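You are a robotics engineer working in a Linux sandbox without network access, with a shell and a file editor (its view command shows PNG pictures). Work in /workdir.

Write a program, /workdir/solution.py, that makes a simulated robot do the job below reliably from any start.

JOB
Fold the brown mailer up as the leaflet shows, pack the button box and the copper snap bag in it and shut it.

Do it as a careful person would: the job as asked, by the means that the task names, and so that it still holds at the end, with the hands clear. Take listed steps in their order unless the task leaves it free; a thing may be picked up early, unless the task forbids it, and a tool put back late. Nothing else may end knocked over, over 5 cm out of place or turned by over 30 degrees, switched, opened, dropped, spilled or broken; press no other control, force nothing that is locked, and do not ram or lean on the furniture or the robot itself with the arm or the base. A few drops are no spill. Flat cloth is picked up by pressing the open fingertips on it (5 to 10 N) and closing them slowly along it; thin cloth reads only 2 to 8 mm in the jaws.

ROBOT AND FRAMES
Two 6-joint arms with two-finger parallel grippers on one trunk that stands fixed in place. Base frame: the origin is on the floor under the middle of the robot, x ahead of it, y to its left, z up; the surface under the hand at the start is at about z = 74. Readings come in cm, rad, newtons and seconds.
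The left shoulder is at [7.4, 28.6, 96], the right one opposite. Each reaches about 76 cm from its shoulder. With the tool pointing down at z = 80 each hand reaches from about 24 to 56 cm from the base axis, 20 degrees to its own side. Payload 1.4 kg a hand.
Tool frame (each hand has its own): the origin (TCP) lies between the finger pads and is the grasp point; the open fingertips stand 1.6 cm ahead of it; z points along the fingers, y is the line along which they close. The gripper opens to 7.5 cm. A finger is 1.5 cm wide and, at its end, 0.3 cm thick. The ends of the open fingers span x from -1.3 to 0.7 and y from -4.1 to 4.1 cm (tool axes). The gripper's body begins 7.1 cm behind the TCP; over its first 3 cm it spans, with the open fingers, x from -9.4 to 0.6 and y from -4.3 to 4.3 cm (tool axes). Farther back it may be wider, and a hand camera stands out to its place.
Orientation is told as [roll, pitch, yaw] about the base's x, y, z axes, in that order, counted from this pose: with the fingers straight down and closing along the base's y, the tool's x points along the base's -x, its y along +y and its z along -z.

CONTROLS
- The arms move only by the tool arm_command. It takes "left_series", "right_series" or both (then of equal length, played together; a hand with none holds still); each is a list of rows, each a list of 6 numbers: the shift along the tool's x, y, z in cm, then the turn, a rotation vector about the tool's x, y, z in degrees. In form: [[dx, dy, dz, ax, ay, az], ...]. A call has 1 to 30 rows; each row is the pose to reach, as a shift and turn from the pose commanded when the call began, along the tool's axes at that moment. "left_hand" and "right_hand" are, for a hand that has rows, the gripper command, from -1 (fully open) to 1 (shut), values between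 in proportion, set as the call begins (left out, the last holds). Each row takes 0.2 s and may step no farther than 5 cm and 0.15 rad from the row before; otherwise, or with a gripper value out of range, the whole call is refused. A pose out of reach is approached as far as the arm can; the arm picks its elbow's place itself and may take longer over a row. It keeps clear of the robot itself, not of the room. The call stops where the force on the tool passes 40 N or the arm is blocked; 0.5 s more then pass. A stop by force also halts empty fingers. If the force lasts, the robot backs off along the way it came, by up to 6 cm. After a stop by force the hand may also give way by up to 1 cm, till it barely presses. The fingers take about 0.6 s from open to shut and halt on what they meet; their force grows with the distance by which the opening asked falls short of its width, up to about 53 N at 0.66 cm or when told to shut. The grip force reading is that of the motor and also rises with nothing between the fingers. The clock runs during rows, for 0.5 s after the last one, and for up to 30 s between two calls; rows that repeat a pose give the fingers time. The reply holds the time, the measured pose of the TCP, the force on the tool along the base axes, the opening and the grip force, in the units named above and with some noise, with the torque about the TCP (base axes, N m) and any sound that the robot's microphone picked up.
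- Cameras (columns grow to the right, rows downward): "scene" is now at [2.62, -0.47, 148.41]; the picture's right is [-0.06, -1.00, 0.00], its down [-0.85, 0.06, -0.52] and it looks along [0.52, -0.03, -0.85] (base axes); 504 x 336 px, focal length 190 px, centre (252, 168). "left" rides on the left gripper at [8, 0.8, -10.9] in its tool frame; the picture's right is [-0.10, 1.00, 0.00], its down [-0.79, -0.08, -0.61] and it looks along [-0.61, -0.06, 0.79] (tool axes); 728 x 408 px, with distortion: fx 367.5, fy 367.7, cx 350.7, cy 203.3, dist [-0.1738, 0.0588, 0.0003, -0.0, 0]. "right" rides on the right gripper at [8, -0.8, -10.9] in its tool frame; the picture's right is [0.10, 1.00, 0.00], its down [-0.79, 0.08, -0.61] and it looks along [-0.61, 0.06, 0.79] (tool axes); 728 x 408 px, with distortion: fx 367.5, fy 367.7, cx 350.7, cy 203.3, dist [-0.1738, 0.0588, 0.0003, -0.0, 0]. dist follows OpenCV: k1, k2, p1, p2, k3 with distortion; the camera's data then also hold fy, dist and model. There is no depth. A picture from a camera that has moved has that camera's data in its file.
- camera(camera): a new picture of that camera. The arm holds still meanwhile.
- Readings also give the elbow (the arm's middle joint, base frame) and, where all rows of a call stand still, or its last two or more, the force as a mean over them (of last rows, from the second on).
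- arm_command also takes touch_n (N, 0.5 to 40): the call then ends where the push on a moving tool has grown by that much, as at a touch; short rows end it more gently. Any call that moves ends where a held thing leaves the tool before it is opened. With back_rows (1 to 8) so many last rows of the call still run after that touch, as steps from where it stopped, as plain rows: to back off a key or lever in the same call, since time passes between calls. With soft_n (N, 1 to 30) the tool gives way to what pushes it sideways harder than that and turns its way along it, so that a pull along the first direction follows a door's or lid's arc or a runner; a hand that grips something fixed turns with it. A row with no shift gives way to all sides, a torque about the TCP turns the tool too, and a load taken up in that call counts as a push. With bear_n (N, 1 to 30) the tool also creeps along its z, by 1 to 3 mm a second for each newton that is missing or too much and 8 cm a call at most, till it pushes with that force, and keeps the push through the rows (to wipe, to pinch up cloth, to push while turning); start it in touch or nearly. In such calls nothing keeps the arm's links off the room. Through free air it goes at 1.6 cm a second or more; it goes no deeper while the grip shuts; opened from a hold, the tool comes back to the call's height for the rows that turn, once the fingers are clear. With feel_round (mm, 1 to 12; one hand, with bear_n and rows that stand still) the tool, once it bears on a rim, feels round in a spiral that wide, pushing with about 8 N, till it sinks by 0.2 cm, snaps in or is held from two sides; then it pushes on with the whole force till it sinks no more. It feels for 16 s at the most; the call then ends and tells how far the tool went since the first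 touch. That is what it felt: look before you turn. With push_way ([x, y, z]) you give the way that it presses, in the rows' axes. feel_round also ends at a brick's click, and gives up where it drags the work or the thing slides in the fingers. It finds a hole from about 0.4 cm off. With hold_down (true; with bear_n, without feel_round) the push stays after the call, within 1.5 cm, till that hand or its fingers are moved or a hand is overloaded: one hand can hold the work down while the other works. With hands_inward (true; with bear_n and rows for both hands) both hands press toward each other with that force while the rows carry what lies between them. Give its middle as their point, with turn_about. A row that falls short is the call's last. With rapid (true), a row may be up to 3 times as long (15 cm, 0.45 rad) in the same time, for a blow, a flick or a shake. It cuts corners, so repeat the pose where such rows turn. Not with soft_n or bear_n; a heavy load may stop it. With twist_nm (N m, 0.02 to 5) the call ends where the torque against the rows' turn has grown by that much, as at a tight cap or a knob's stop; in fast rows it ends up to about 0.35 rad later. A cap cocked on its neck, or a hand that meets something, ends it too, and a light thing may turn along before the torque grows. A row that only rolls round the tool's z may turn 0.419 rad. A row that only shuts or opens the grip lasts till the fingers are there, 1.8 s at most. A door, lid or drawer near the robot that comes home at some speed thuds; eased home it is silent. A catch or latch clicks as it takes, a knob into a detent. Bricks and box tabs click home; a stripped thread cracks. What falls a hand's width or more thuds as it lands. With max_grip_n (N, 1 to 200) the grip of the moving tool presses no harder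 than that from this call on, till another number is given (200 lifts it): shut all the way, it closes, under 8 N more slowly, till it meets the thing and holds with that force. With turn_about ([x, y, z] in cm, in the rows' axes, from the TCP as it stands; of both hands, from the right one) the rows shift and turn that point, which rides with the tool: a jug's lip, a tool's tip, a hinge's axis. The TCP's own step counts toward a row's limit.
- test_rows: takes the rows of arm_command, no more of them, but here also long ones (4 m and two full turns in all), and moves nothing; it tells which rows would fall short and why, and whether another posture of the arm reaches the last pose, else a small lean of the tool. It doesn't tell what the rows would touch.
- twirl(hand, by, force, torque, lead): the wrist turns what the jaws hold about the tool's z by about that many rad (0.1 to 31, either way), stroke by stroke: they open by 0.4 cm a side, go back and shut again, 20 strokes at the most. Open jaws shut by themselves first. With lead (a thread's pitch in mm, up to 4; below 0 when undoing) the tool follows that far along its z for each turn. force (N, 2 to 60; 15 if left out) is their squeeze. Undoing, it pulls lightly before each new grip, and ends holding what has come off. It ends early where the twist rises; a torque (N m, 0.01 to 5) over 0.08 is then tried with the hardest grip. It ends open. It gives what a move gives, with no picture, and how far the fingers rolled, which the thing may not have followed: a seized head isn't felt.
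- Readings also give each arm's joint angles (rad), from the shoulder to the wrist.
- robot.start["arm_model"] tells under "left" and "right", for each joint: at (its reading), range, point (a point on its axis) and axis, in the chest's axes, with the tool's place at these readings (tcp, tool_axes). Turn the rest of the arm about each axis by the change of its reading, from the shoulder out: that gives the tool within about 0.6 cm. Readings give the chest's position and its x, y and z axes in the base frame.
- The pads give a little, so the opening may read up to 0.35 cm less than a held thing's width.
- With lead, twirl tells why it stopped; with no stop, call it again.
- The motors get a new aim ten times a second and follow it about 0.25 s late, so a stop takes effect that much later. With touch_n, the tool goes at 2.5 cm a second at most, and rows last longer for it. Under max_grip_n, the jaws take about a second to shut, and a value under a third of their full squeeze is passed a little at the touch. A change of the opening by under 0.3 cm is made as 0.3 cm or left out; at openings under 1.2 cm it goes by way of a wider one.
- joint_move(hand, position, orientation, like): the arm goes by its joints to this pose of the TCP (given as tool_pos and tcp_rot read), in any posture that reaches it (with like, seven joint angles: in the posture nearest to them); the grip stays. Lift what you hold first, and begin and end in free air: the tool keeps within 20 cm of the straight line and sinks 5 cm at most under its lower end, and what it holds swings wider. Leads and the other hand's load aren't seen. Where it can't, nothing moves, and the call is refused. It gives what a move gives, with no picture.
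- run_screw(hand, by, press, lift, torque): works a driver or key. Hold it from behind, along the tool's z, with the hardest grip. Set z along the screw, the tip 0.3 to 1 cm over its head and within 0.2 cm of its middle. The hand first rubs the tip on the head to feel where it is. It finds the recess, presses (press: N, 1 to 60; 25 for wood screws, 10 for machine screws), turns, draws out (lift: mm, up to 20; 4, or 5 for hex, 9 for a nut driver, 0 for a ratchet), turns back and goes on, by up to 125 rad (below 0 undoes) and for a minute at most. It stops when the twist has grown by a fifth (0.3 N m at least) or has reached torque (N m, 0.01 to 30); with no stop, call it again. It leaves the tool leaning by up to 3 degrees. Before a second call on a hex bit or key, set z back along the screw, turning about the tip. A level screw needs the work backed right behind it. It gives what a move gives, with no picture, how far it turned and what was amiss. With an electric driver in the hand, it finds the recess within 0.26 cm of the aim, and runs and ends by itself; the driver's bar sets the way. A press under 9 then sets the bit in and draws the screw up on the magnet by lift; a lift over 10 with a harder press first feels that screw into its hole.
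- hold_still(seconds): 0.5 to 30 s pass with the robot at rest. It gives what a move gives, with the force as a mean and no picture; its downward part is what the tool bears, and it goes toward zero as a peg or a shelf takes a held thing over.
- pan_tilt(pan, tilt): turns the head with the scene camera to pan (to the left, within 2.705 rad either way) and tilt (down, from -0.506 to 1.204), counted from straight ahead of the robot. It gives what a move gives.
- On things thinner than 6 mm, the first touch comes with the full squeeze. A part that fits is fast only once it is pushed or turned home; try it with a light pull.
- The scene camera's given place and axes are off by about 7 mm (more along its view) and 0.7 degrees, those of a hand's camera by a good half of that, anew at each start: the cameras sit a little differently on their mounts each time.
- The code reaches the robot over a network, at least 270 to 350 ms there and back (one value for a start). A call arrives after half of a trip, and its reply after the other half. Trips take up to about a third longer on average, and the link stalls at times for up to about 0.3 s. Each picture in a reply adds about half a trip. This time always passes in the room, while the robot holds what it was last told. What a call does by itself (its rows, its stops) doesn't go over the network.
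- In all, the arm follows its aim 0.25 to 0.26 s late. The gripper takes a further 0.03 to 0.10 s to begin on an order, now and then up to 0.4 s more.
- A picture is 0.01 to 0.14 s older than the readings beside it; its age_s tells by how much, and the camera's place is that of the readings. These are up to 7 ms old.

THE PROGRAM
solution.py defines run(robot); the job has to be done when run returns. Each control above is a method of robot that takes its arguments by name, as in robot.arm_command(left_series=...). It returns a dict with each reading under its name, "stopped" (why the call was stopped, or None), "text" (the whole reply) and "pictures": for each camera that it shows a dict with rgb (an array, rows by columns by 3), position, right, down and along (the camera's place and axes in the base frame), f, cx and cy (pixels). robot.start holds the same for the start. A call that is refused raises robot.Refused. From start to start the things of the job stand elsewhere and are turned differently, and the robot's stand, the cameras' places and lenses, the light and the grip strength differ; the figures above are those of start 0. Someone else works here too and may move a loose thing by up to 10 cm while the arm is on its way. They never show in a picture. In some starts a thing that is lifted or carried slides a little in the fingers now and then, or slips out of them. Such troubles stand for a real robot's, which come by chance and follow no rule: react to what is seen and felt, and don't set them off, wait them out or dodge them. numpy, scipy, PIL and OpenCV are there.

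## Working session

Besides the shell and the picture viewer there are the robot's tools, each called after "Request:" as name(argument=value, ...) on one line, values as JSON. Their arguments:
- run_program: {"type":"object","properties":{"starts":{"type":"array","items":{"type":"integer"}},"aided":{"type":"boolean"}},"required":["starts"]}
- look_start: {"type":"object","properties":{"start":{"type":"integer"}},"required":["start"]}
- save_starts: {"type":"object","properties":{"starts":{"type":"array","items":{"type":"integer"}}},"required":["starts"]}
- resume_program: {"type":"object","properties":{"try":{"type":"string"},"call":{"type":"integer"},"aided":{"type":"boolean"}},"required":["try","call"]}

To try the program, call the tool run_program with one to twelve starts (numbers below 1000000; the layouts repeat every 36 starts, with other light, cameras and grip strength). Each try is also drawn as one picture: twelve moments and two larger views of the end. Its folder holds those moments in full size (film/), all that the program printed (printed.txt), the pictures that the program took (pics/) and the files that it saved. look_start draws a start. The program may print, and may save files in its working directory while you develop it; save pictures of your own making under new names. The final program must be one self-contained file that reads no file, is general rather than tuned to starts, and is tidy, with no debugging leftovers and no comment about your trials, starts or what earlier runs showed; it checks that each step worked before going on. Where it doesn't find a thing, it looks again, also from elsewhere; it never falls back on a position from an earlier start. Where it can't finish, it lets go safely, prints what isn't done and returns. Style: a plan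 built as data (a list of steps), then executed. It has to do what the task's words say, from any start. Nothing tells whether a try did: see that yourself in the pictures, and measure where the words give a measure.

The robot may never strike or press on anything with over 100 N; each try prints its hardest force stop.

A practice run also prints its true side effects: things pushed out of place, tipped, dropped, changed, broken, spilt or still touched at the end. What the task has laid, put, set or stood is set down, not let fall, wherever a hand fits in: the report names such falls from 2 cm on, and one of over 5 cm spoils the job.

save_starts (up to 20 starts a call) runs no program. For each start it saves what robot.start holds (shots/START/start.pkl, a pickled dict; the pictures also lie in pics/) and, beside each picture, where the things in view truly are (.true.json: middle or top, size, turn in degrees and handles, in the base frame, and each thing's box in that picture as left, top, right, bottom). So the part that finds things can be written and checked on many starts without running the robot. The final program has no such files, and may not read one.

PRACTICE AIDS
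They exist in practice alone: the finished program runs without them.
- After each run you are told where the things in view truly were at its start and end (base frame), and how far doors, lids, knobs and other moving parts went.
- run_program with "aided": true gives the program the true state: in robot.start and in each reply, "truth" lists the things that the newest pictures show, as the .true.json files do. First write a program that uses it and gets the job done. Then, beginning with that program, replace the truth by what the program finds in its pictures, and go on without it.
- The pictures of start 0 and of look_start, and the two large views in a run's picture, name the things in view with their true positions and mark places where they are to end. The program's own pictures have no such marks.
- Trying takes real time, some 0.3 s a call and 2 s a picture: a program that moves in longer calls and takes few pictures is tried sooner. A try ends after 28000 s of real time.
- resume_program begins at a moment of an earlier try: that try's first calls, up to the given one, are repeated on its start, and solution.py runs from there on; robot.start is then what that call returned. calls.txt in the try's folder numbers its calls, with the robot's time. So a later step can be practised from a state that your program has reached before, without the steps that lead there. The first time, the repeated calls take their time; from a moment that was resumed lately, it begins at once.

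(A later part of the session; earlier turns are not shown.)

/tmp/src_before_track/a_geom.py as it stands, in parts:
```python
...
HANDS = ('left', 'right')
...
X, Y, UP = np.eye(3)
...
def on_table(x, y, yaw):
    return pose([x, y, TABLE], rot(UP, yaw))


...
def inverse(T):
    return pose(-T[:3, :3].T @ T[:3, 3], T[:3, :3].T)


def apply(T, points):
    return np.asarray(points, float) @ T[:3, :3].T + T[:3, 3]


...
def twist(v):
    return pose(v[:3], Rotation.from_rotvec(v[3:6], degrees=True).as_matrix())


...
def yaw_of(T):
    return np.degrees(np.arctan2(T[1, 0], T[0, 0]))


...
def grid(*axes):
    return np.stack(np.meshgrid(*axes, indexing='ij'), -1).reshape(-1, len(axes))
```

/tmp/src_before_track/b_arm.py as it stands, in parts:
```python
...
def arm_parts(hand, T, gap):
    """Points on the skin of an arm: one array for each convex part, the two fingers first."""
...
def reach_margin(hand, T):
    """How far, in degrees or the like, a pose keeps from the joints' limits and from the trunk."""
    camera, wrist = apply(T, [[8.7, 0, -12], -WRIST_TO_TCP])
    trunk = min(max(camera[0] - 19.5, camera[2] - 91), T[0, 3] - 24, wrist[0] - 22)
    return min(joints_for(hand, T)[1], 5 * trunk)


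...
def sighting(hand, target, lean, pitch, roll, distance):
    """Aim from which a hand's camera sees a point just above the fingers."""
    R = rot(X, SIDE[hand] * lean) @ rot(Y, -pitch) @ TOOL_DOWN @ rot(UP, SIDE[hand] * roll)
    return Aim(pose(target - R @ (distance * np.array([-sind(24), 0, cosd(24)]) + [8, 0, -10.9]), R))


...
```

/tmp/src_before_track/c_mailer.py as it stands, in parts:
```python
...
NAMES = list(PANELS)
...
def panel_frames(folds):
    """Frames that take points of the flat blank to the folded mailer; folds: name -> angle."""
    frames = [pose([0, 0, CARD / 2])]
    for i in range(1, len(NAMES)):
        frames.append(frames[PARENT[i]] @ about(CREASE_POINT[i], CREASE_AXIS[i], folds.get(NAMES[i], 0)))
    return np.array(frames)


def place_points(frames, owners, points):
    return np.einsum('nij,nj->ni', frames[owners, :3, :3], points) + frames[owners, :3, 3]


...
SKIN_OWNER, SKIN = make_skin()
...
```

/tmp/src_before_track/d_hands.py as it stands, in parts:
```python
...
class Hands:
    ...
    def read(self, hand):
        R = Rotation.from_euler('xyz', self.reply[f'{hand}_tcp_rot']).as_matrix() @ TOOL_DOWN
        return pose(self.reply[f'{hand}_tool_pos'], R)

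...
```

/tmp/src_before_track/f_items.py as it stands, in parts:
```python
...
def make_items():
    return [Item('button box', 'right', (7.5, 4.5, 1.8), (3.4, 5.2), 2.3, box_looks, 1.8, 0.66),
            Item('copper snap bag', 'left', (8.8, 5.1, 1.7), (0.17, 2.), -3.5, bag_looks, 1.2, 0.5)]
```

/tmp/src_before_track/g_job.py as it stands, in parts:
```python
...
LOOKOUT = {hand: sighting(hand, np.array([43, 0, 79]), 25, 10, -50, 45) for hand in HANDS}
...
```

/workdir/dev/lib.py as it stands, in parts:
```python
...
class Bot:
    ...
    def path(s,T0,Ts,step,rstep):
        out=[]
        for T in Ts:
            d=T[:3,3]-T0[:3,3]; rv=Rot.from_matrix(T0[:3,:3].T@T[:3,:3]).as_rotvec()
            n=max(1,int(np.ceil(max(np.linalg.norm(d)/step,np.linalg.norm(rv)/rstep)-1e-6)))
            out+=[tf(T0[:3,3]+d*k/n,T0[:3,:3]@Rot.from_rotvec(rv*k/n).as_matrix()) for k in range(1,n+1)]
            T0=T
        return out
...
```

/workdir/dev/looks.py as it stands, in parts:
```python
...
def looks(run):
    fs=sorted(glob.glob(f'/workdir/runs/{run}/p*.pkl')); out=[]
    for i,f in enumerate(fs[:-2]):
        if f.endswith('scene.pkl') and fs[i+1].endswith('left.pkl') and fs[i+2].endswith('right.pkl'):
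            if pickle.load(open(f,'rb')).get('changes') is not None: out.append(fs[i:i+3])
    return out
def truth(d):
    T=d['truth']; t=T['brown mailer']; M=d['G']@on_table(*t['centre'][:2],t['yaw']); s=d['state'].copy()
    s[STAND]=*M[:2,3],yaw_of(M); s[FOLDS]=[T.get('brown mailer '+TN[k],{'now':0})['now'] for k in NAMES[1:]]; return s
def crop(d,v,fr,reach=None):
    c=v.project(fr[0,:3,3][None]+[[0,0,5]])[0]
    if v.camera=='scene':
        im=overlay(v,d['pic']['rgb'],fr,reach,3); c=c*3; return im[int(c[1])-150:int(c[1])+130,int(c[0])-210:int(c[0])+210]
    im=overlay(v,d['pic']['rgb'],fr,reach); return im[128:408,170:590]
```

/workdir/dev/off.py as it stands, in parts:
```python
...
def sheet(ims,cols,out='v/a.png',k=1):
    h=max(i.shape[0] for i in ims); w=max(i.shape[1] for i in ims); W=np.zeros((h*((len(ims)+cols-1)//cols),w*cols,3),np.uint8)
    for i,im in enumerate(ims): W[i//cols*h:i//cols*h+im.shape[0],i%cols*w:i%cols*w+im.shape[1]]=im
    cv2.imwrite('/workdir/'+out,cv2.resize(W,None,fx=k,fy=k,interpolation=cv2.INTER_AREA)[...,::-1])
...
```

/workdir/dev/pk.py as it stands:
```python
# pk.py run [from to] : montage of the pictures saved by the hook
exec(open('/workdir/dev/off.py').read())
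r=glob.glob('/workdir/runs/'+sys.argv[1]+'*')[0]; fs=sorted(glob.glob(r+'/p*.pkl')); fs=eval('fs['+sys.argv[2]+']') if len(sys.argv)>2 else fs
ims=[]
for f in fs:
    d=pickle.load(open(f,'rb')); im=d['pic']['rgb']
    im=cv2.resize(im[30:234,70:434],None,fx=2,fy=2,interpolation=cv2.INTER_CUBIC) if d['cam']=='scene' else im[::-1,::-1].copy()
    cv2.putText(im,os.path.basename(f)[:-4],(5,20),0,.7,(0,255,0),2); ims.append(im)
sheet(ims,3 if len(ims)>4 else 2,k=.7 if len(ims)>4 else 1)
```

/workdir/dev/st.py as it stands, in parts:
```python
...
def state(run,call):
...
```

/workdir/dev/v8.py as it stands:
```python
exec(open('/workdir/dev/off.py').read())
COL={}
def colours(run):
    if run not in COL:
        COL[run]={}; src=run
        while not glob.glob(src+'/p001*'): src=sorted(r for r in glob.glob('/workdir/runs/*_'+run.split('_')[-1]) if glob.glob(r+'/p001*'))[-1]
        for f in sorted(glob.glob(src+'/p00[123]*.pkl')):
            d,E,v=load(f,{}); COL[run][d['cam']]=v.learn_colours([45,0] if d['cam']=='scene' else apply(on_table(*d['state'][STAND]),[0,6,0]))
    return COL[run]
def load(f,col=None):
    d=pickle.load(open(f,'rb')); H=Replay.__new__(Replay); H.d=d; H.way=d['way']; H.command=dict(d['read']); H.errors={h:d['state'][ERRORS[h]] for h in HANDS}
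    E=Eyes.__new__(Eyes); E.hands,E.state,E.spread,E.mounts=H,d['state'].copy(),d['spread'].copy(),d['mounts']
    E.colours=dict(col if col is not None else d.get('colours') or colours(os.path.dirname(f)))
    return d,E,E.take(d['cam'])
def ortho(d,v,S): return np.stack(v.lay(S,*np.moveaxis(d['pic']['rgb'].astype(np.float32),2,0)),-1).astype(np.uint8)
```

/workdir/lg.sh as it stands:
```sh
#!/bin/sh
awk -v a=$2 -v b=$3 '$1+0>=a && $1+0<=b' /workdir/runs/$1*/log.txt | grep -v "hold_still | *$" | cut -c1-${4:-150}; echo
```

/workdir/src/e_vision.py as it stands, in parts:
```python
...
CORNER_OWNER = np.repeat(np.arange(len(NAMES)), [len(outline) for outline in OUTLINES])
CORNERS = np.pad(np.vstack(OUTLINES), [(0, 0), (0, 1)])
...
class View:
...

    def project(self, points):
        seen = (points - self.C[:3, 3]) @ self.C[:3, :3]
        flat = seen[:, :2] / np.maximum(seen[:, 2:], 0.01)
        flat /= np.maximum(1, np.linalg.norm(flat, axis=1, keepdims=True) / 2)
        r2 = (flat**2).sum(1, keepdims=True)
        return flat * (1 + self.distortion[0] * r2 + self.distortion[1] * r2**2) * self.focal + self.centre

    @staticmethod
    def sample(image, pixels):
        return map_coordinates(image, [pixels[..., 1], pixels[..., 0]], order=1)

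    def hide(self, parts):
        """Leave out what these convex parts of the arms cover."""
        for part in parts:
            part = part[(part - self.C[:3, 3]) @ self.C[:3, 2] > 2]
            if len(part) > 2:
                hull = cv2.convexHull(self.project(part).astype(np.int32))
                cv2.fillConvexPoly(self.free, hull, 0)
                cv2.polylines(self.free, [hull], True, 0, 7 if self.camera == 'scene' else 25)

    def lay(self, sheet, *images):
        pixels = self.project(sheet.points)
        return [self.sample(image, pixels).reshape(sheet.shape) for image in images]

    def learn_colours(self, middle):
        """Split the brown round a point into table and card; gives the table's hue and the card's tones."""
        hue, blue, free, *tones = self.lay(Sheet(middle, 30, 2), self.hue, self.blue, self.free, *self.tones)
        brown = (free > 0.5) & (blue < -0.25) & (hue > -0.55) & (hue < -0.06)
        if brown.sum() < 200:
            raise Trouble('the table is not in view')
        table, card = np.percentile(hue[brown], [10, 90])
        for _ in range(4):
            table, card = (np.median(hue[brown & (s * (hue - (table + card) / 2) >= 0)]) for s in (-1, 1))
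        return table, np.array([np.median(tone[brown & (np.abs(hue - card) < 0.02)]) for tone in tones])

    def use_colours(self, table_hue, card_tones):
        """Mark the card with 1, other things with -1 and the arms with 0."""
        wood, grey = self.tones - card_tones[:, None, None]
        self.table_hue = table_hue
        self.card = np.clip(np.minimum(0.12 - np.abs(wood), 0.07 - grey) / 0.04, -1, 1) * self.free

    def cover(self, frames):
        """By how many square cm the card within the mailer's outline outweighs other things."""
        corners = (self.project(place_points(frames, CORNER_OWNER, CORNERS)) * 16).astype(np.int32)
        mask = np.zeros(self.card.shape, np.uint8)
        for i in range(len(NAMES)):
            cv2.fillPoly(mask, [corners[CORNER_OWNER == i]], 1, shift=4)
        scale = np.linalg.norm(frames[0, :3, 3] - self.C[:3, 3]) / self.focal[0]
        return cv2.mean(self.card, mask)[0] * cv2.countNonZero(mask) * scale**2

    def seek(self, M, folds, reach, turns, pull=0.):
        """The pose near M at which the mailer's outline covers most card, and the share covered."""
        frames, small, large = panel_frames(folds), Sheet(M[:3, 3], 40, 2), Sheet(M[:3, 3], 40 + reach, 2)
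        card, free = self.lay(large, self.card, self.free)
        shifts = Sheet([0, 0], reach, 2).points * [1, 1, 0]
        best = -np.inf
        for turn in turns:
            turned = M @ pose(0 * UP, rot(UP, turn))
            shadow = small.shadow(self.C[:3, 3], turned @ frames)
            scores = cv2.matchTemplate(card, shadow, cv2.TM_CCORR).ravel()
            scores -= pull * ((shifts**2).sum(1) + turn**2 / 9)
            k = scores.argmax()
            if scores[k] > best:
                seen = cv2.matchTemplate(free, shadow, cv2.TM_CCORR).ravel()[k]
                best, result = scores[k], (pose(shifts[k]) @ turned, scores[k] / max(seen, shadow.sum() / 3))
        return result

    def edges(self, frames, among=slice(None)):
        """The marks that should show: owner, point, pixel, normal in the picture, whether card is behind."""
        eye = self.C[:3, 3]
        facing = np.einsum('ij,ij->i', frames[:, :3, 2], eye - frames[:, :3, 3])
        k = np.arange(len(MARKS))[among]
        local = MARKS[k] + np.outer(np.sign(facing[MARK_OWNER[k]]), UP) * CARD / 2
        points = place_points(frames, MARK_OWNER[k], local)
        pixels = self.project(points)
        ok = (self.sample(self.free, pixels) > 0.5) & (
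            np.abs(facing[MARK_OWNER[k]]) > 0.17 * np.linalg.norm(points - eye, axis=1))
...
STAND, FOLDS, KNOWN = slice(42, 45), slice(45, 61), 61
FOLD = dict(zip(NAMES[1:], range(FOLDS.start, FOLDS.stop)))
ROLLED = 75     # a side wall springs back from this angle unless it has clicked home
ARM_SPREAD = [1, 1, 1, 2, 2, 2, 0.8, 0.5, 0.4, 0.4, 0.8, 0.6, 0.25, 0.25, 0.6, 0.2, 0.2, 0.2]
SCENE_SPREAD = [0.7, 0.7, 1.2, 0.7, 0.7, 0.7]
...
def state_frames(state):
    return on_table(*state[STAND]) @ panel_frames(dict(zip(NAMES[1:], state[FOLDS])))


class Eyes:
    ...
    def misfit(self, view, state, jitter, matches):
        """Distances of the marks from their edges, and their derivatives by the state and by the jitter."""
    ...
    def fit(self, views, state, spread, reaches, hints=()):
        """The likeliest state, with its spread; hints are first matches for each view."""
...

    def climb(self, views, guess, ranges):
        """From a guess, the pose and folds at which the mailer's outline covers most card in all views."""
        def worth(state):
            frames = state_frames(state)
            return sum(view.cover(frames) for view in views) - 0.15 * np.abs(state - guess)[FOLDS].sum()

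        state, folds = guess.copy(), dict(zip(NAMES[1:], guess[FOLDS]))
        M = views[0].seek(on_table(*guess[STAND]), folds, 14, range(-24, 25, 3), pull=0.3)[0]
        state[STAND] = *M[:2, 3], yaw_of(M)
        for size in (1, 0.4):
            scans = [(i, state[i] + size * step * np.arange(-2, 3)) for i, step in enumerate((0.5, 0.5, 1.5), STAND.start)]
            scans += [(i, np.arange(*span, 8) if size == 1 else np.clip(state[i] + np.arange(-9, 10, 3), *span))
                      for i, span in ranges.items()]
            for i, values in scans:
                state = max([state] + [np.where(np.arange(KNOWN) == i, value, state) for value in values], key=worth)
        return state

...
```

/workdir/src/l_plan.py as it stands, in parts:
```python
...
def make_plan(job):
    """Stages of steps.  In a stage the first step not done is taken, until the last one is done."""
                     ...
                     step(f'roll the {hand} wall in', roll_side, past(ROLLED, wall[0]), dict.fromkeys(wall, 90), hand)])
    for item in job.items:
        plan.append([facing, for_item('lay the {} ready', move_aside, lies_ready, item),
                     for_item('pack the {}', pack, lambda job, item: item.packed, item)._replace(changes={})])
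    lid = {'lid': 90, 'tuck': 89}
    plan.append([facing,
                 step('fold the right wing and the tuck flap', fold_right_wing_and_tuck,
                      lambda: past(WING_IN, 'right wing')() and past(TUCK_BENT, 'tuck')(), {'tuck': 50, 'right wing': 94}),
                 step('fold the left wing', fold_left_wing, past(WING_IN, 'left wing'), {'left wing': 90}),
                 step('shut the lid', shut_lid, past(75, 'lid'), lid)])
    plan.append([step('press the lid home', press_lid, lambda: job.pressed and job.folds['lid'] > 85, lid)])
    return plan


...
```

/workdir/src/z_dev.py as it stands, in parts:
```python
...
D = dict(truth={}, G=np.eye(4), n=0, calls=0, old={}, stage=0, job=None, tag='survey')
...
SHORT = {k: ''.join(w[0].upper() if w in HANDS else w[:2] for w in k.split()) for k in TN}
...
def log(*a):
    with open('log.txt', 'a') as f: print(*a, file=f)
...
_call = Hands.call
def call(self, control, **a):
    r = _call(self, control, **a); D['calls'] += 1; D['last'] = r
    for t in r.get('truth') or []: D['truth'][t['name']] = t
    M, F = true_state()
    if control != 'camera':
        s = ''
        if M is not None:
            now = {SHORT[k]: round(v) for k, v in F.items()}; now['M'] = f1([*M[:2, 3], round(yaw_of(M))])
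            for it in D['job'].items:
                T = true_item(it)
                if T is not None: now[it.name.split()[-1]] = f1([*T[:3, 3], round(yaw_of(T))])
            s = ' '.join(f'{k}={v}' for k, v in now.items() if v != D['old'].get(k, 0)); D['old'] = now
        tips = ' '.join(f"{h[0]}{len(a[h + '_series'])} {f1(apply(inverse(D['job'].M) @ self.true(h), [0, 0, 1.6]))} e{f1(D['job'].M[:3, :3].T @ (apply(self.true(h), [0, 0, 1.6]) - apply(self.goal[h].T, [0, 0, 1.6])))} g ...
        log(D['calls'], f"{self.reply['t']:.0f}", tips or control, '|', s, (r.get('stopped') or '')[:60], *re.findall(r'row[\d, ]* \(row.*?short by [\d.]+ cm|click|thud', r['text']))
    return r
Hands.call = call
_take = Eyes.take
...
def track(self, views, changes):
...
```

View /workdir/v/a.png

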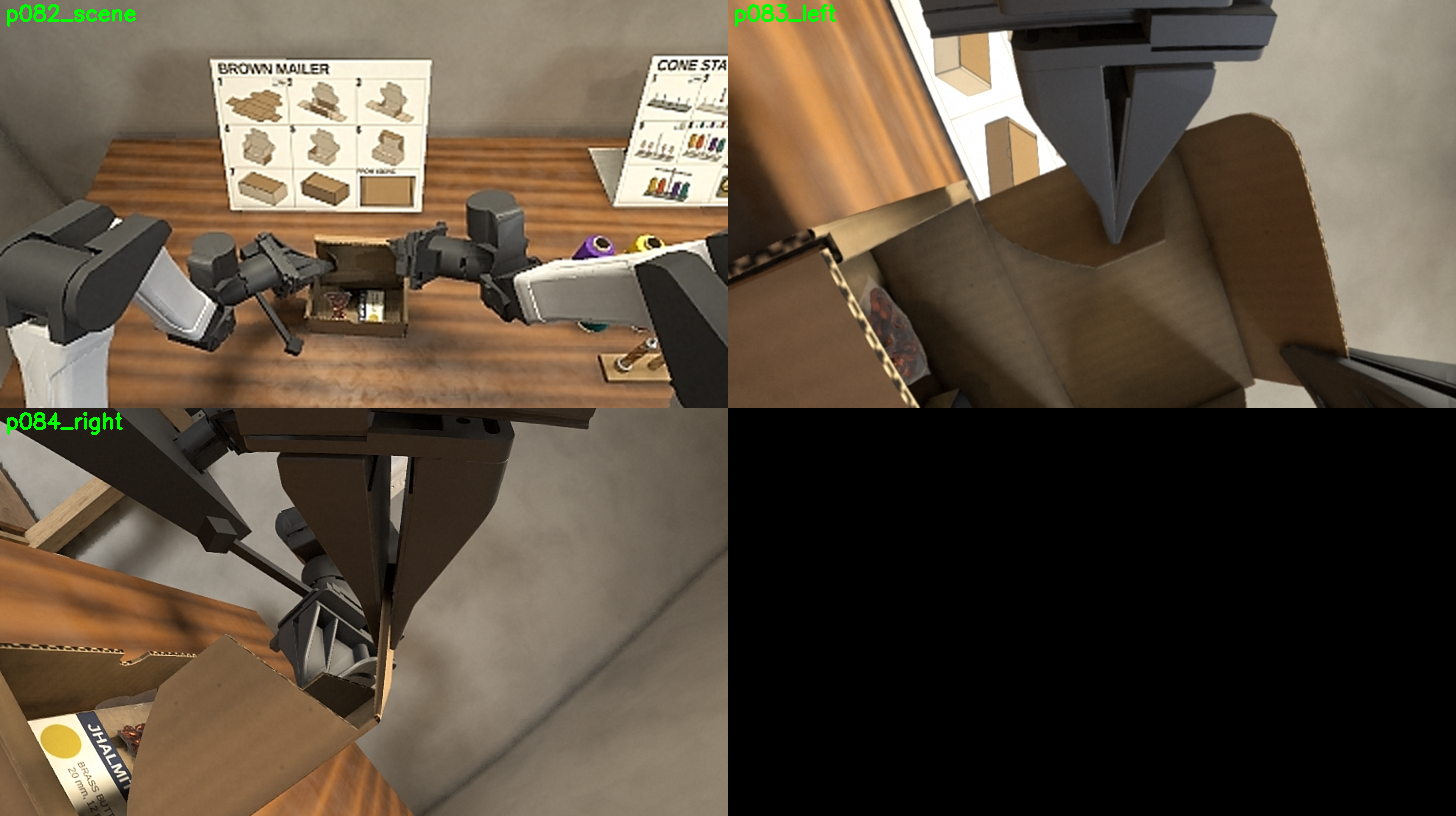

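```bash
cd /workdir && cp -r src /tmp/src_094 && python3 - <<'E'
import re
p='src/z_dev.py'; s=open(p).read()
s=s.replace("""    r = _call(self, control, **a); D['calls'] += 1; D['last'] = r
""","""    r = _call(self, control, **a); D['calls'] += 1; D['last'] = r; old = dict(self.command)
    for h in HANDS:
        if h + '_series' in a: self.command[h] = self.read(h) if r['stopped'] else self.command[h] @ twist(np.array(a[h + '_series'][-1]))
""")
s=s.replace("""click|thud', r['text']))
    return r""","""click|thud', r['text']))
    self.command.update(old)
    return r""")
open(p,'w').write(s)
E
cat > dev/w11.py <<'E'
# all recorded looks, each from the true state of the look before
exec(open('/workdir/dev/looks.py').read())
class Dummy: items=make_items()
CH={s.what:s.changes for st in make_plan(Dummy()) for s in st}
f1=lambda v:','.join(f'{x:.1f}' for x in v)
def errs(est,s,lim):
    off=inverse(on_table(*s[STAND]))@on_table(*est[STAND]); e=dict(zip(NAMES[1:],(est-s)[FOLDS]))
    for h in HANDS: e[h+' inner']+=e.pop(h+' top')
    return np.r_[off[:2,3],yaw_of(off)],{SHORT[k]:round(v) for k,v in e.items() if abs(v)>lim*(2 if 'ear' in k or 'inner' in k else 1)}
def cases(runs):
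    for run in runs:
        prev=None
        for k,fs in enumerate(looks(run)):
            X3=[load(f) for f in fs]; d,E,_=X3[2]; s=truth(d); t=d['truth']['brown mailer']
            if prev is not None:
                E.state[FOLDS]=prev[FOLDS]
                if not d['tag'].startswith(('turn','lay')): E.state[STAND]=prev[STAND]
                elif np.linalg.norm((E.state-s)[STAND][:2])>6: prev=s; continue
            prev=s
            if t['centre'][2]<74.5: yield run,k,d,E,X3,s
RUNS='089_start0,089_start22,089_start24,089_start3,089_start9,089_start12,094_start36,094_start39,094_start48,094_start60,094_start41'
if __name__=='__main__':
  ALL=[]; Q=[]
  for run,k,d,E,X3,s in cases((sys.argv[1] if len(sys.argv)>1 else RUNS).split(',')):
    t=time.time(); V=[x[2] for x in X3]
    try: q=E.track(V,CH.get(d['tag'],d['changes']))
    except Trouble as e: q=-1
    o,w=errs(E.state,s,5); ALL.append(o); bad=w or (abs(o)>[.5,.5,1.6]).any()
    if not bad: Q.append(q)
    if bad or q<.6: print(run[4:],k,d['tag'][:24],f1(o),w,f'q {q:.2f}',f'{time.time()-t:.1f}s')
  ALL=np.array(ALL); print(len(ALL),np.median(ALL,0),np.median(abs(ALL),0),np.percentile(abs(ALL),90,0),np.percentile(Q,[0,2,10,50,90]))
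E
cat > dev/w12.py <<'E'
# card map against the true outline, by brightness
exec(open('/workdir/dev/w11.py').read().split("if __name__")[0])
B=np.log([5,20,30,40,55,75,100,140,200,300]); 
for run in RUNS.split(',')[:]:
  S={c:np.zeros((2,2,9)) for c in ('scene','hand')}
  for _,k,d,E,X3,s in cases([run]):
    if k%3 or 'pack' in d['tag']: continue
    fr=state_frames(s)
    for _,_,v in X3:
        corners=(v.project(place_points(fr,CORNER_OWNER,CORNERS))*16).astype(np.int32); m=np.zeros(v.card.shape,np.uint8)
        for i in range(len(NAMES)): cv2.fillPoly(m,[corners[CORNER_OWNER==i]],1,shift=4)
        K=np.ones((5,5)); ins=cv2.erode(m,K)>0; out=(cv2.dilate(m,np.ones((41,41)))>0)&~(cv2.dilate(m,K)>0); b=np.clip(np.digitize(v.light,B)-1,0,8)
        for j,mm in enumerate((ins,out)):
            mm=mm&(v.free>.5); A=S['scene' if v.camera=='scene' else 'hand']; A[j,0]+=np.bincount(b[mm],v.card[mm],9); A[j,1]+=np.bincount(b[mm],minlength=9)
  for c,A in S.items(): print(run[9:],c[0],' | '.join(' '.join(f'{a/max(n,1):.1f}({100*n/A[j,1].sum():.0f})' if n>.01*A[j,1].sum() else '-' for a,n in A[j].T) for j in (0,1)))
E
python3 dev/w12.py
```

```text
0 s - - - - 1.0(4) 1.0(22) 1.0(7) 1.0(60) 1.0(6) | - - -0.5(1) -0.7(2) 0.4(6) 0.2(25) -0.9(50) -0.3(10) -0.4(6)
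0 h - - - 0.8(3) 1.0(12) 1.0(21) 1.0(8) 1.0(49) 1.0(7) | - -0.5(2) -0.7(2) -0.7(2) -0.9(9) -0.8(28) -0.9(44) -0.2(6) -0.6(6)
22 s - - 0.6(1) 0.6(4) 0.8(5) 0.9(21) 1.0(54) 1.0(15) - | - - - - -1.0(26) -1.0(64) -1.0(8) -0.7(2) -
22 h - - - 0.7(3) 0.9(9) 0.9(14) 1.0(44) 1.0(28) - | - - - -0.7(2) -1.0(16) -1.0(56) -0.9(19) -0.9(4) -1.0(2)
24 s - - 1.0(1) 1.0(3) 0.9(15) 0.8(49) 1.0(32) - - | - - -0.2(2) -0.9(21) -1.0(52) -0.9(19) -0.6(2) -1.0(4) -
24 h - - - 1.0(4) 1.0(7) 1.0(13) 0.9(48) 1.0(27) - | - - -0.2(2) -0.7(7) -1.0(37) -1.0(41) -0.6(7) -0.9(2) -1.0(3)
3 s - - - - - -0.8(5) 1.0(49) 1.0(46) - | - - - -1.0(1) -1.0(27) -1.0(59) -0.4(10) - -0.1(2)
3 h - - - - - - 1.0(16) 1.0(84) - | - - - -0.6(2) -0.9(16) -1.0(48) -1.0(33) - -
9 s - - 0.6(1) 0.6(3) 0.8(7) 0.9(21) 1.0(18) 1.0(50) - | - - - - -0.9(4) -0.9(45) -0.8(40) -0.5(5) -1.0(6)
9 h - - - 0.6(3) 0.7(10) 0.9(21) 0.9(20) 1.0(41) 0.9(4) | - - - -0.4(1) -0.9(7) -1.0(32) -0.9(47) -0.2(6) -1.0(6)
12 s - - - - 0.9(9) 0.9(14) 1.0(26) 1.0(51) - | - - - - -0.8(10) -0.9(63) -0.5(17) -0.6(6) -0.8(4)
12 h - - - - 0.7(6) 0.9(22) 0.9(8) 1.0(63) 1.0(2) | - - -0.6(2) -0.8(2) -0.9(6) -1.0(36) -0.7(42) -0.1(4) -0.9(7)
36 s - - 0.4(3) 0.7(11) 0.9(15) 0.7(5) 0.8(3) 1.0(42) 1.0(20) | - - -0.1(1) 0.7(7) 0.9(18) -0.9(3) -1.0(51) -0.8(16) -0.5(3)
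36 h 0.3(1) 0.2(2) 0.6(7) 0.7(15) 0.8(16) 0.8(4) 0.9(4) 1.0(46) 0.9(4) | -0.7(2) -0.5(1) - -0.2(2) -0.6(15) -1.0(30) -1.0(44) -0.5(3) -0.8(2)
39 s - - - 0.8(3) 1.0(14) 0.7(12) 1.0(17) 1.0(55) - | - - - - -1.0(9) -0.9(53) -0.6(28) -0.6(6) -0.9(4)
39 h - - - 0.9(2) 0.9(9) 0.9(15) 1.0(10) 0.9(41) 1.0(23) | - - - -0.6(1) -0.9(7) -0.9(28) -0.7(50) -0.4(9) -1.0(5)
48 s - - - 0.8(2) 0.8(10) 0.9(13) 0.8(6) 1.0(67) - | - - - - -0.6(1) -0.9(19) -0.9(70) -0.3(3) -0.8(5)
48 h - - - 0.4(3) 0.5(7) 0.7(20) 0.8(10) 0.9(42) 0.4(17) | - - - -0.1(1) -0.6(5) -0.8(21) -0.7(56) 0.2(10) -1.0(4)
60 s - - - 0.8(3) 0.6(3) 0.8(3) 1.0(37) 1.0(54) - | - - - -0.2(1) -0.9(4) -1.0(41) -0.7(33) 0.2(18) -0.6(3)
60 h - - - 0.7(2) 0.8(7) 0.9(10) 1.0(38) 1.0(40) - | - - -0.8(1) -0.8(3) -1.0(25) -1.0(44) -0.9(18) 0.1(8) -
41 s - 0.6(2) 0.6(5) 0.8(17) 0.8(10) 0.6(6) 0.9(14) 1.0(44) - | - - - -0.1(4) -0.8(7) -0.9(45) -0.8(37) -0.6(5) -1.0(2)
41 h -0.0(2) 0.5(2) 0.2(6) 0.5(18) 0.7(16) 0.9(6) 0.9(7) 1.0(43) - | - - - -0.7(2) -1.0(13) -1.0(46) -0.8(31) -0.6(4) -0.9(4)
```

```bash
cd /workdir && cat > dev/w13.py <<'E'
exec(open('/workdir/dev/looks.py').read())
fs=looks('094_start41')[-3]; X3=[load(f) for f in fs]; d,E,_=X3[2]; s=truth(d); s[STAND]=43.5,0,-90; s[:42]=0
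def info(aims,s):
    H=np.diag(np.r_[np.full(42,1e4),np.full(19,1/30**2)]); n=[]
    for dd,_,v in X3:
        v.free[:]=0; v.free[2:-2,2:-2]=1
        if v.camera!='scene': v.given=aims[v.camera].T@E.mounts[v.camera]
        v.C=v.given
        for h in HANDS:
            p=arm_parts(h,aims[h].T,0); v.hide(p[:3] if h==v.camera else p)
        o,l,px,nn,on=v.edges(state_frames(s)); _,J,_=E.misfit(v,s,np.zeros(6),(o,l,px,nn,None)); w=np.where(on,.3,1)
        H+=J.T@(w[:,None]*J)/1.5**2; n.append(len(o))
    for k in NAMES[1:]:
        if k not in('lid','tuck') and 'wing' not in k: H[FOLD[k],FOLD[k]]+=1e4
    sd=np.sqrt(np.diag(np.linalg.inv(H))); return sd[[42,43,44,FOLD['lid'],FOLD['tuck'],FOLD['left wing']]],n
print('now',info(LOOKOUT,s)); R=[]
for x,z,lean,pitch,roll,dist in itertools.product((43,46),(79,83,87),(25,45,60),(10,30),(-50,-20,-80),(45,36)):
    aims={h:sighting(h,np.array([x,0,z]),lean,pitch,roll,dist) for h in HANDS}; m=reach_margin('left',aims['left'].T)
    if m>8: sd,n=info(aims,s); R.append((np.linalg.norm(sd[3:]),(x,z,lean,pitch,roll,dist),round(m),sd,n,aims['left'].T[:3,3].round()))
for r in sorted(R,key=lambda r:r[0])[:10]+[r for r in R if r[1][2:]==(25,10,-50,45)]: print(*r[1:])
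print(LOOKOUT['left'].T[:3,3])
E
python3 dev/w13.py
```

```text
now (array([0.02, 0.02, 0.12, 0.24, 1.53, 1.28]), [180, 309, 292])
(46, 83, 45, 30, -20, 36) 14 [0.03 0.02 0.11 0.27 0.48 0.55] [180, 349, 309] [30. 13. 93.]
(46, 87, 60, 30, -20, 36) 13 [0.03 0.02 0.12 0.28 0.46 0.58] [180, 309, 279] [30. 15. 93.]
(46, 83, 25, 30, -20, 36) 14 [0.03 0.02 0.13 0.27 0.57 0.49] [175, 313, 312] [30.  9. 96.]
(46, 87, 25, 30, -20, 36) 14 [0.04 0.02 0.16 0.31 0.53 0.52] [180, 253, 277] [ 30.   9. 100.]
(46, 87, 45, 30, -20, 36) 14 [0.04 0.02 0.14 0.3  0.5  0.56] [180, 316, 327] [30. 13. 97.]
(46, 83, 25, 30, -50, 36) 17 [0.02 0.02 0.13 0.23 0.52 0.61] [179, 330, 339] [31. 12. 96.]
(46, 87, 25, 30, -50, 36) 17 [0.02 0.02 0.14 0.26 0.53 0.62] [180, 256, 263] [ 31.  12. 100.]
(46, 87, 45, 30, -50, 36) 17 [0.03 0.02 0.14 0.24 0.54 0.69] [180, 293, 267] [31. 16. 95.]
(46, 79, 25, 30, -20, 36) 14 [0.02 0.02 0.1  0.26 0.73 0.48] [159, 347, 343] [30.  9. 92.]
(43, 83, 45, 10, -20, 36) 45 [0.02 0.02 0.09 0.22 0.48 0.74] [180, 377, 328] [33. 16. 96.]
(43, 79, 25, 10, -50, 45) 22 [0.02 0.02 0.12 0.24 1.53 1.28] [180, 309, 292] [ 31.  19. 102.]
(43, 83, 25, 10, -50, 45) 13 [0.02 0.02 0.13 0.24 1.52 1.26] [180, 322, 323] [ 31.  19. 106.]
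(46, 79, 25, 10, -50, 45) 22 [0.02 0.02 0.11 0.22 1.51 1.02] [180, 338, 321] [ 34.  19. 102.]
(46, 83, 25, 10, -50, 45) 12 [0.02 0.02 0.12 0.23 1.52 1.  ] [180, 324, 327] [ 34.  19. 106.]
[ 31.23  19.24 101.59]
```

```bash
cd /workdir && python3 - <<'E'
p='src/e_vision.py'; s=open(p).read()
a=s.index("    def climb(self, views, guess, ranges):")
s=s[:a]+'''    @staticmethod
    def search(views, guess, reach, turn):
        """The guess, moved to where the mailer's points fall on most card in all views."""
        points = place_points(panel_frames(dict(zip(NAMES[1:], guess[FOLDS]))), SKIN_OWNER[::17], SKIN[::17])
        shifts = grid(*[np.arange(-reach, reach + 1, 1.5)] * 2, [0])
        options = []
        for stand in guess[STAND] + np.outer(range(-turn, turn + 1, 6), UP):
            cloud = (apply(on_table(*stand), points) + shifts[:, None]).reshape(-1, 3)
            scores = sum(view.sample(view.card, view.project(cloud)).reshape(len(shifts), -1).mean(1) for view in views)
            options.append((scores.max(), *(stand + shifts[scores.argmax()])))
        return np.r_[guess[:STAND.start], max(options)[1:], guess[FOLDS]]

    @staticmethod
    def climb(views, guess, ranges):
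        """From a guess, the pose and folds at which the mailer's outline covers most card in all views."""
        def worth(state):
            frames = state_frames(state)
            return sum(view.cover(frames) for view in views) - 0.15 * np.abs(state - guess)[FOLDS].sum()

        state = guess
        for size in (1, 0.4):
            scans = [(i, state[i] + size * step * np.arange(-2, 3))
                     for i, step in enumerate((0.5, 0.5, 1.5), STAND.start)]
            scans += [(i, np.arange(*span, 8) if size == 1 else np.clip(state[i] + np.arange(-9, 10, 3), *span))
                      for i, span in ranges.items()]
            for i, values in scans:
                state = max([state] + [np.where(np.arange(KNOWN) == i, value, state) for value in values], key=worth)
        return state

    def refine(self, views, state, loose):
        """Fit the edges, leaving the errors as they are known; gives the fit's worth, its share of edges found, and the state."""
        doubts, state = np.where(np.isin(range(KNOWN), list(loose)), 5, 2.), state.copy()
        for hand in HANDS:
            doubts[FOLD[f'{hand} top']] = 0.01
            if state[FOLD[f'{hand} outer']] > ROLLED:
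                state[LOCKED[hand]], doubts[LOCKED[hand]] = 89.5, 0.01
        spread = block_diag(self.spread[:STAND.start, :STAND.start], np.diag(doubts[STAND.start:]**2))
        cameras = [view.C for view in views]
        fitted = self.fit(views, state, spread, (1, 0.6, 0.35, 0.25))[0]
        cover = sum(view.cover(state_frames(fitted)) for view in views)
        found, expected = np.sum([(view.found, view.expected) for view in views], axis=0)
        for view, C in zip(views, cameras):
            view.C = C
        return cover + found - 0.7 * expected, found / max(expected, 1), np.r_[state[:STAND.start], fitted[STAND.start:]]

    def track(self, views, changes):
        """Follow the mailer; changes: name of a fold -> the angle it should have now.  False if it is not made out."""
        hoped, ranges = self.state.copy(), {}
        for name, angle in changes.items():
            i = FOLD[name]
            hoped[i], ranges[i] = angle, (min(angle - 10, self.state[i] - 10, 0), max(angle, self.state[i]) + 25)
        guesses = [hoped, self.state][:1 + bool(changes)]
        fits = []
        for reach, turn, loose in ((10.5, 24, ranges), (21, 180, dict.fromkeys(FOLD.values(), (-10, 130)))):
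            starts = guesses + [self.search(views, guess, reach, turn) for guess in guesses]
            fits += [self.refine(views, self.climb(views, start, loose), loose) for start in starts]
            _, share, state = max(fits, key=lambda fit: fit[0])
            if share > MADE_OUT:
                self.state = state
                return share
        return False
'''
s=s.replace('''ARM_SPREAD =''','''LOCKED = {hand: [FOLD[name] for name in FOLD if name in ('front', 'back') or hand in name and 'wing' not in name]
          for hand in HANDS}
MADE_OUT = 0.45     # the share of the mailer's edges that a fit has to find
ARM_SPREAD =''')
open(p,'w').write(s)
E
time (python3 dev/w11.py 089_start0,089_start22,089_start24,089_start3,089_start9,089_start12 > /tmp/a.txt & python3 dev/w11.py 094_start36,094_start39,094_start48,094_start60,094_start41 > /tmp/b.txt; wait); cat /tmp/a.txt /tmp/b.txt
```

```text
start0 11 fold the right wall up -0.0,-0.2,-0.9 {'Rbaea': -11} q 0.93 2.7s
start0 12 roll the right wall in 0.1,-0.3,-0.1 {'Rbaea': 10} q 0.93 3.4s
start22 17 shut the lid 0.1,-0.1,0.2 {'tu': -15} q 0.93 2.7s
start22 18 press the lid home 0.3,-0.2,1.0 {'li': 6, 'tu': -6} q 0.94 3.0s
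start9 16 shut the lid 0.1,-0.1,-0.1 {'tu': -12} q 0.97 4.7s
start9 17 press the lid home 0.1,0.4,0.5 {'li': 6, 'tu': -13} q 0.91 4.2s
start12 8 turn the box to face the -0.0,-0.3,0.2 {'fr': -17} q 0.85 2.0s
start12 9 fold the left ears in 0.0,-0.3,-0.0 {'Lbaea': 11} q 0.77 4.5s
99 [ 0.04 -0.06 -0.06] [0.05 0.09 0.29] [0.13 0.23 0.74] [0.77 0.81 0.86 0.91 0.94]
start36 16 fold the right wing and  0.0,0.0,-0.1 {'tu': -6} q 0.93 2.7s
start36 17 fold the right wing and  -0.1,-0.1,-0.5 {'tu': -16} q 0.93 2.5s
start36 21 fold the left wing -0.1,-0.1,0.1 {'tu': 13} q 0.88 3.0s
start39 16 fold the right wing and  0.1,0.0,-0.3 {'tu': -54} q 0.81 2.8s
start39 17 turn the box to face the 0.0,0.1,-0.3 {'tu': -9} q 0.84 1.4s
start48 19 fold the right wing and  -0.1,0.0,-0.3 {'tu': -25} q 0.88 3.3s
start48 20 fold the left wing -0.1,0.1,0.4 {'tu': 6} q 0.85 4.6s
start60 19 shut the lid -0.0,0.1,-0.0 {'tu': -16} q 0.93 4.5s
start60 20 press the lid home 0.0,0.1,0.4 {'tu': 13} q 0.94 4.3s
start41 16 fold the right wing and  -0.0,-0.1,0.0 {'tu': -16} q 0.79 4.2s
start41 21 fold the left wing -0.1,0.0,0.2 {'tu': 10} q 0.82 4.4s
start41 22 shut the lid 0.1,-0.1,-0.4 {'li': 5} q 0.83 5.0s
106 [-0.   -0.08 -0.18] [0.04 0.11 0.29] [0.13 0.22 0.63] [0.75 0.82 0.83 0.88 0.93]
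real	5m53.446s
user	11m36.903s
sys	0m0.741s
```

```bash
cd /workdir && sed -i 's/^MADE_OUT = 0.45 /MADE_OUT = 0.6  /' src/e_vision.py && cat > dev/w9.py <<'E'
# w9.py run:k ... : replay a look from the state it began with; overlay
exec(open('/workdir/dev/w11.py').read().split("if __name__")[0])
ims=[]
for a in sys.argv[1:]:
    run,k=a.split(':'); run=os.path.basename(glob.glob('/workdir/runs/'+run)[0]); fs=looks(run)[int(k)]; X3=[load(f) for f in fs]; d,E,_=X3[2]; V=[x[2] for x in X3]
    t=time.time(); q=E.track(V,d['changes']); print(a,d['tag'],q,f'{time.time()-t:.1f}s',f1(E.state[STAND]),E.state[FOLDS].round())
    if d['truth']: s=truth(d); print('  ',errs(E.state,s,4),'true',E.refine(V,s.copy(),{})[:2],'est',E.refine(V,E.state.copy(),{})[:2])
    ims+=[crop(x[0],x[2],state_frames(E.state),.3) for x in X3]
sheet(ims,3)
E
python3 dev/w9.py 094_start60:-1 094_start60:-2 094_start41:-2; python3 -m cProfile -s tottime dev/w9.py 094_start41:-8 | head -16 | cut -c1-130;  python3 dev/w9.py 094_start60:-1 094_start60:-2 094_start41:-2 >/dev/null
```

```text
094_start60:-1 press the lid home 0.9263420724094882 2.6s 42.0,-1.2,-91.4 [90. 90. 97. 83. 90. 89. 89. 89. 89. 90. 89. 90. 89. 90. 90. 95.]
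   (array([-0.02,  0.05,  0.49]), {'li': 5, 'tu': -5}) true (np.float64(869.9743765194098), np.float64(0.926980198019802)) est (np.float64(859.1334950733516), np.float64(0.9278350515463918))
094_start60:-2 shut the lid 0.933252427184466 2.6s 42.1,-1.0,-91.9 [90. 90. 79. 85. 90. 89. 90. 89. 90. 90. 90. 89. 90. 90. 90. 95.]
   (array([-0.04,  0.06, -0.09]), {'tu': -16}) true (np.float64(855.4148209378695), np.float64(0.9270833333333334)) est (np.float64(846.1874794954005), np.float64(0.9285714285714286))
094_start41:-2 shut the lid 0.8312182741116751 2.4s 41.5,-1.1,-92.0 [90. 90. 91. 89. 90. 89. 90. 89. 89. 88. 90. 89. 90. 89. 90. 95.]
   (array([ 0.04, -0.09, -0.33]), {'li': 5, 'tu': -5}) true (np.float64(544.9319088773038), np.float64(0.8357615894039735)) est (np.float64(546.7565067345289), np.float64(0.8382352941176471))
094_start41:-8 fold the right wing and the tuck flap 0.8096479791395046 3.0s 42.3,-0.2,-90.7 [90. 90. -0. 42. 90. 90. 90. 89. 90. 
   (array([-0.03, -0.05,  0.04]), {'tu': -22}) true (np.float64(456.90638200407307), np.float64(0.8186157517899761)) est (np.float
         1873789 function calls (1858916 primitive calls) in 4.904 seconds

   Ordered by: internal time

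   ncalls  tottime  percall  cumtime  percall filename:lineno(function)
    40748    0.297    0.000    0.297    0.000 {method 'reduce' of 'numpy.ufunc' objects}
      657    0.277    0.000    0.277    0.000 {built-in method scipy.ndimage._nd_image.geometric_transform}
      234    0.255    0.001    0.642    0.003 <string>:496(first_panel)
     1887    0.217    0.000    0.354    0.000 <string>:555(project)
      978    0.161    0.000    0.161    0.000 {mean}
     3766    0.129    0.000    0.352    0.000 <string>:134(chain)
     3995    0.123    0.000    0.222    0.000 <string>:105(inside)
     1892    0.110    0.000    0.205    0.000 <string>:153(joints_for)
     9533    0.093    0.000    0.274    0.000 <string>:56(rot)
```

View /workdir/v/a.png

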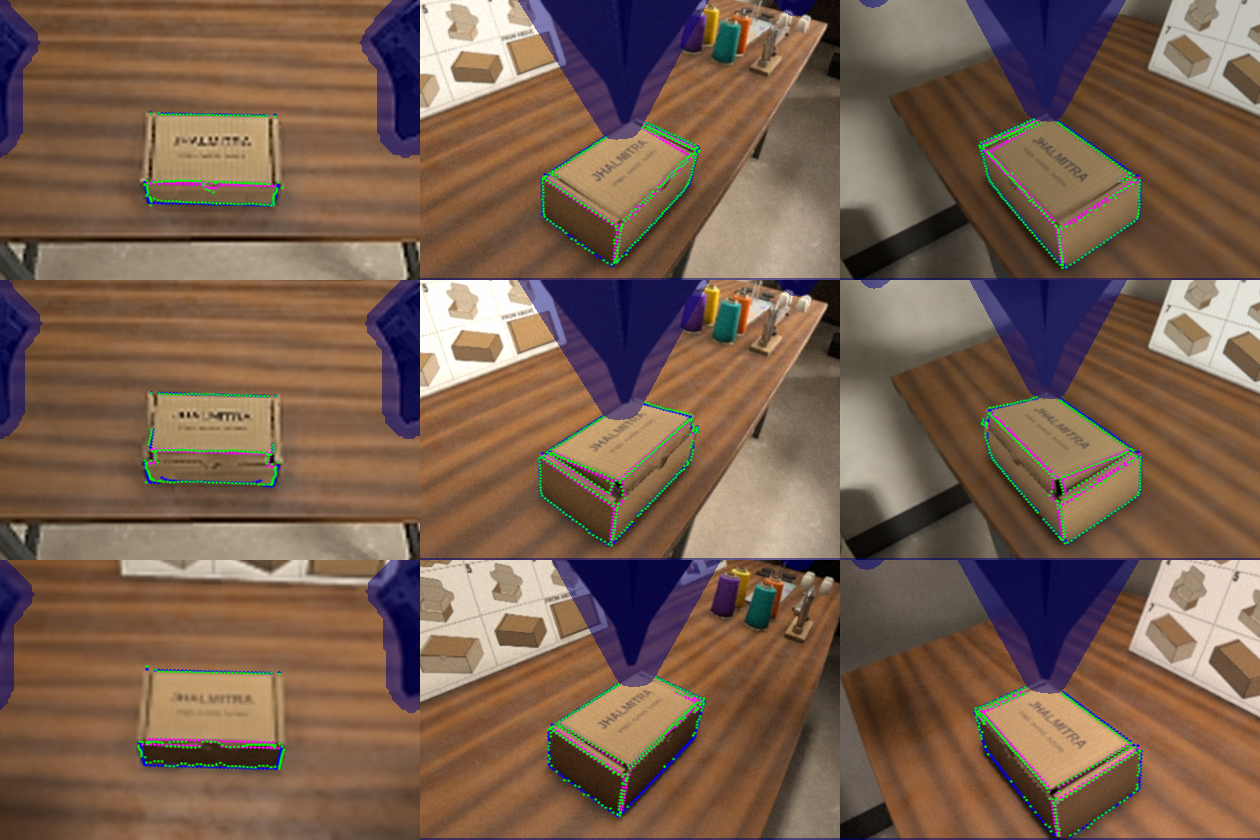

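```bash
cd /workdir && ls v pics 2>/dev/null | head -30; python3 - <<'E'
import pickle,glob,cv2,numpy as np
fs=sorted(glob.glob('runs/094_start52/p*.pkl'))
for i in (15,16,17,18,19,20,21): 
    d=pickle.load(open(fs[i],'rb')); print(fs[i][-14:],d['tag'],d['read']['left'][:3,3].round(1))
E
./lg.sh 094_start52 21 45 130; python3 dev/pk.py 094_start52 13:19
```

```text
pics:

v:
a.png
all0.png
all1.png
all2.png
b.png
/p016_left.pkl move the copper snap bag out of the way [27.  17.8 85.9]
/p017_left.pkl move the copper snap bag out of the way [25.7 14.9 85.6]
p018_scene.pkl move the copper snap bag out of the way [27.9 37.6 97.1]
p019_scene.pkl move the copper snap bag out of the way [ 31.8  18.7 101.4]
/p020_left.pkl move the copper snap bag out of the way [ 31.8  18.7 101.4]
p021_right.pkl move the copper snap bag out of the way [ 31.8  18.7 101.4]
/p022_left.pkl move the copper snap bag out of the way [25.  13.1 85.5]
21 34 l11 43.0,22.9,22.0 e0.6,2.5,0.5 g7.5 F1 r11 -35.0,19.8,22.0 e-1.1,2.0,0.5 g7.5 F2 |  
23 38 l14 22.2,16.2,26.2 e-0.7,0.5,0.0 g7.5 F3 r14 -13.6,14.9,26.2 e0.6,0.4,0.0 g7.5 F1 |  
26 43 l6 22.7,19.8,9.5 e0.6,-0.9,-0.9 g7.5 F2 |  
28 48 l18 24.4,18.3,6.7 e-1.1,-0.3,0.4 g7.5 F2 | bag=22.4,10.9,74.9,-92.0 
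30 53 l18 23.9,20.3,10.6 e1.3,-0.1,0.2 g7.5 F1 |  
33 60 l17 19.0,22.1,10.1 e-0.4,0.3,0.1 g7.5 F4 |  
35 68 l30 40.3,20.0,20.8 e-2.1,-0.4,-0.7 g7.5 F4 r30 -34.8,18.1,21.6 e-0.9,0.2,0.1 g7.5 F2 |  
36 69 l4 42.4,20.4,21.6 e-0.0,0.0,0.2 g7.5 F2 r4 -33.9,18.0,21.7 e-0.0,0.2,0.2 g7.5 F1 |  
38 74 l14 22.2,16.2,26.0 e-0.8,0.5,-0.1 g7.5 F4 r14 -13.7,15.0,26.2 e0.5,0.5,0.0 g7.5 F2 |  
42 78 l11 17.4,21.9,9.5 e0.2,-0.5,-0.5 g7.5 F3 |  
44 86 l30 40.2,19.7,20.8 e-2.2,-0.6,-0.7 g7.5 F2 r30 -34.8,18.0,21.5 e-0.9,0.1,-0.0 g7.5 F2 |  
45 88 l4 42.4,20.4,21.6 e-0.0,0.1,0.1 g7.5 F3 r4 -33.9,17.9,21.5 e-0.0,0.1,-0.0 g7.5 F2 |  
```

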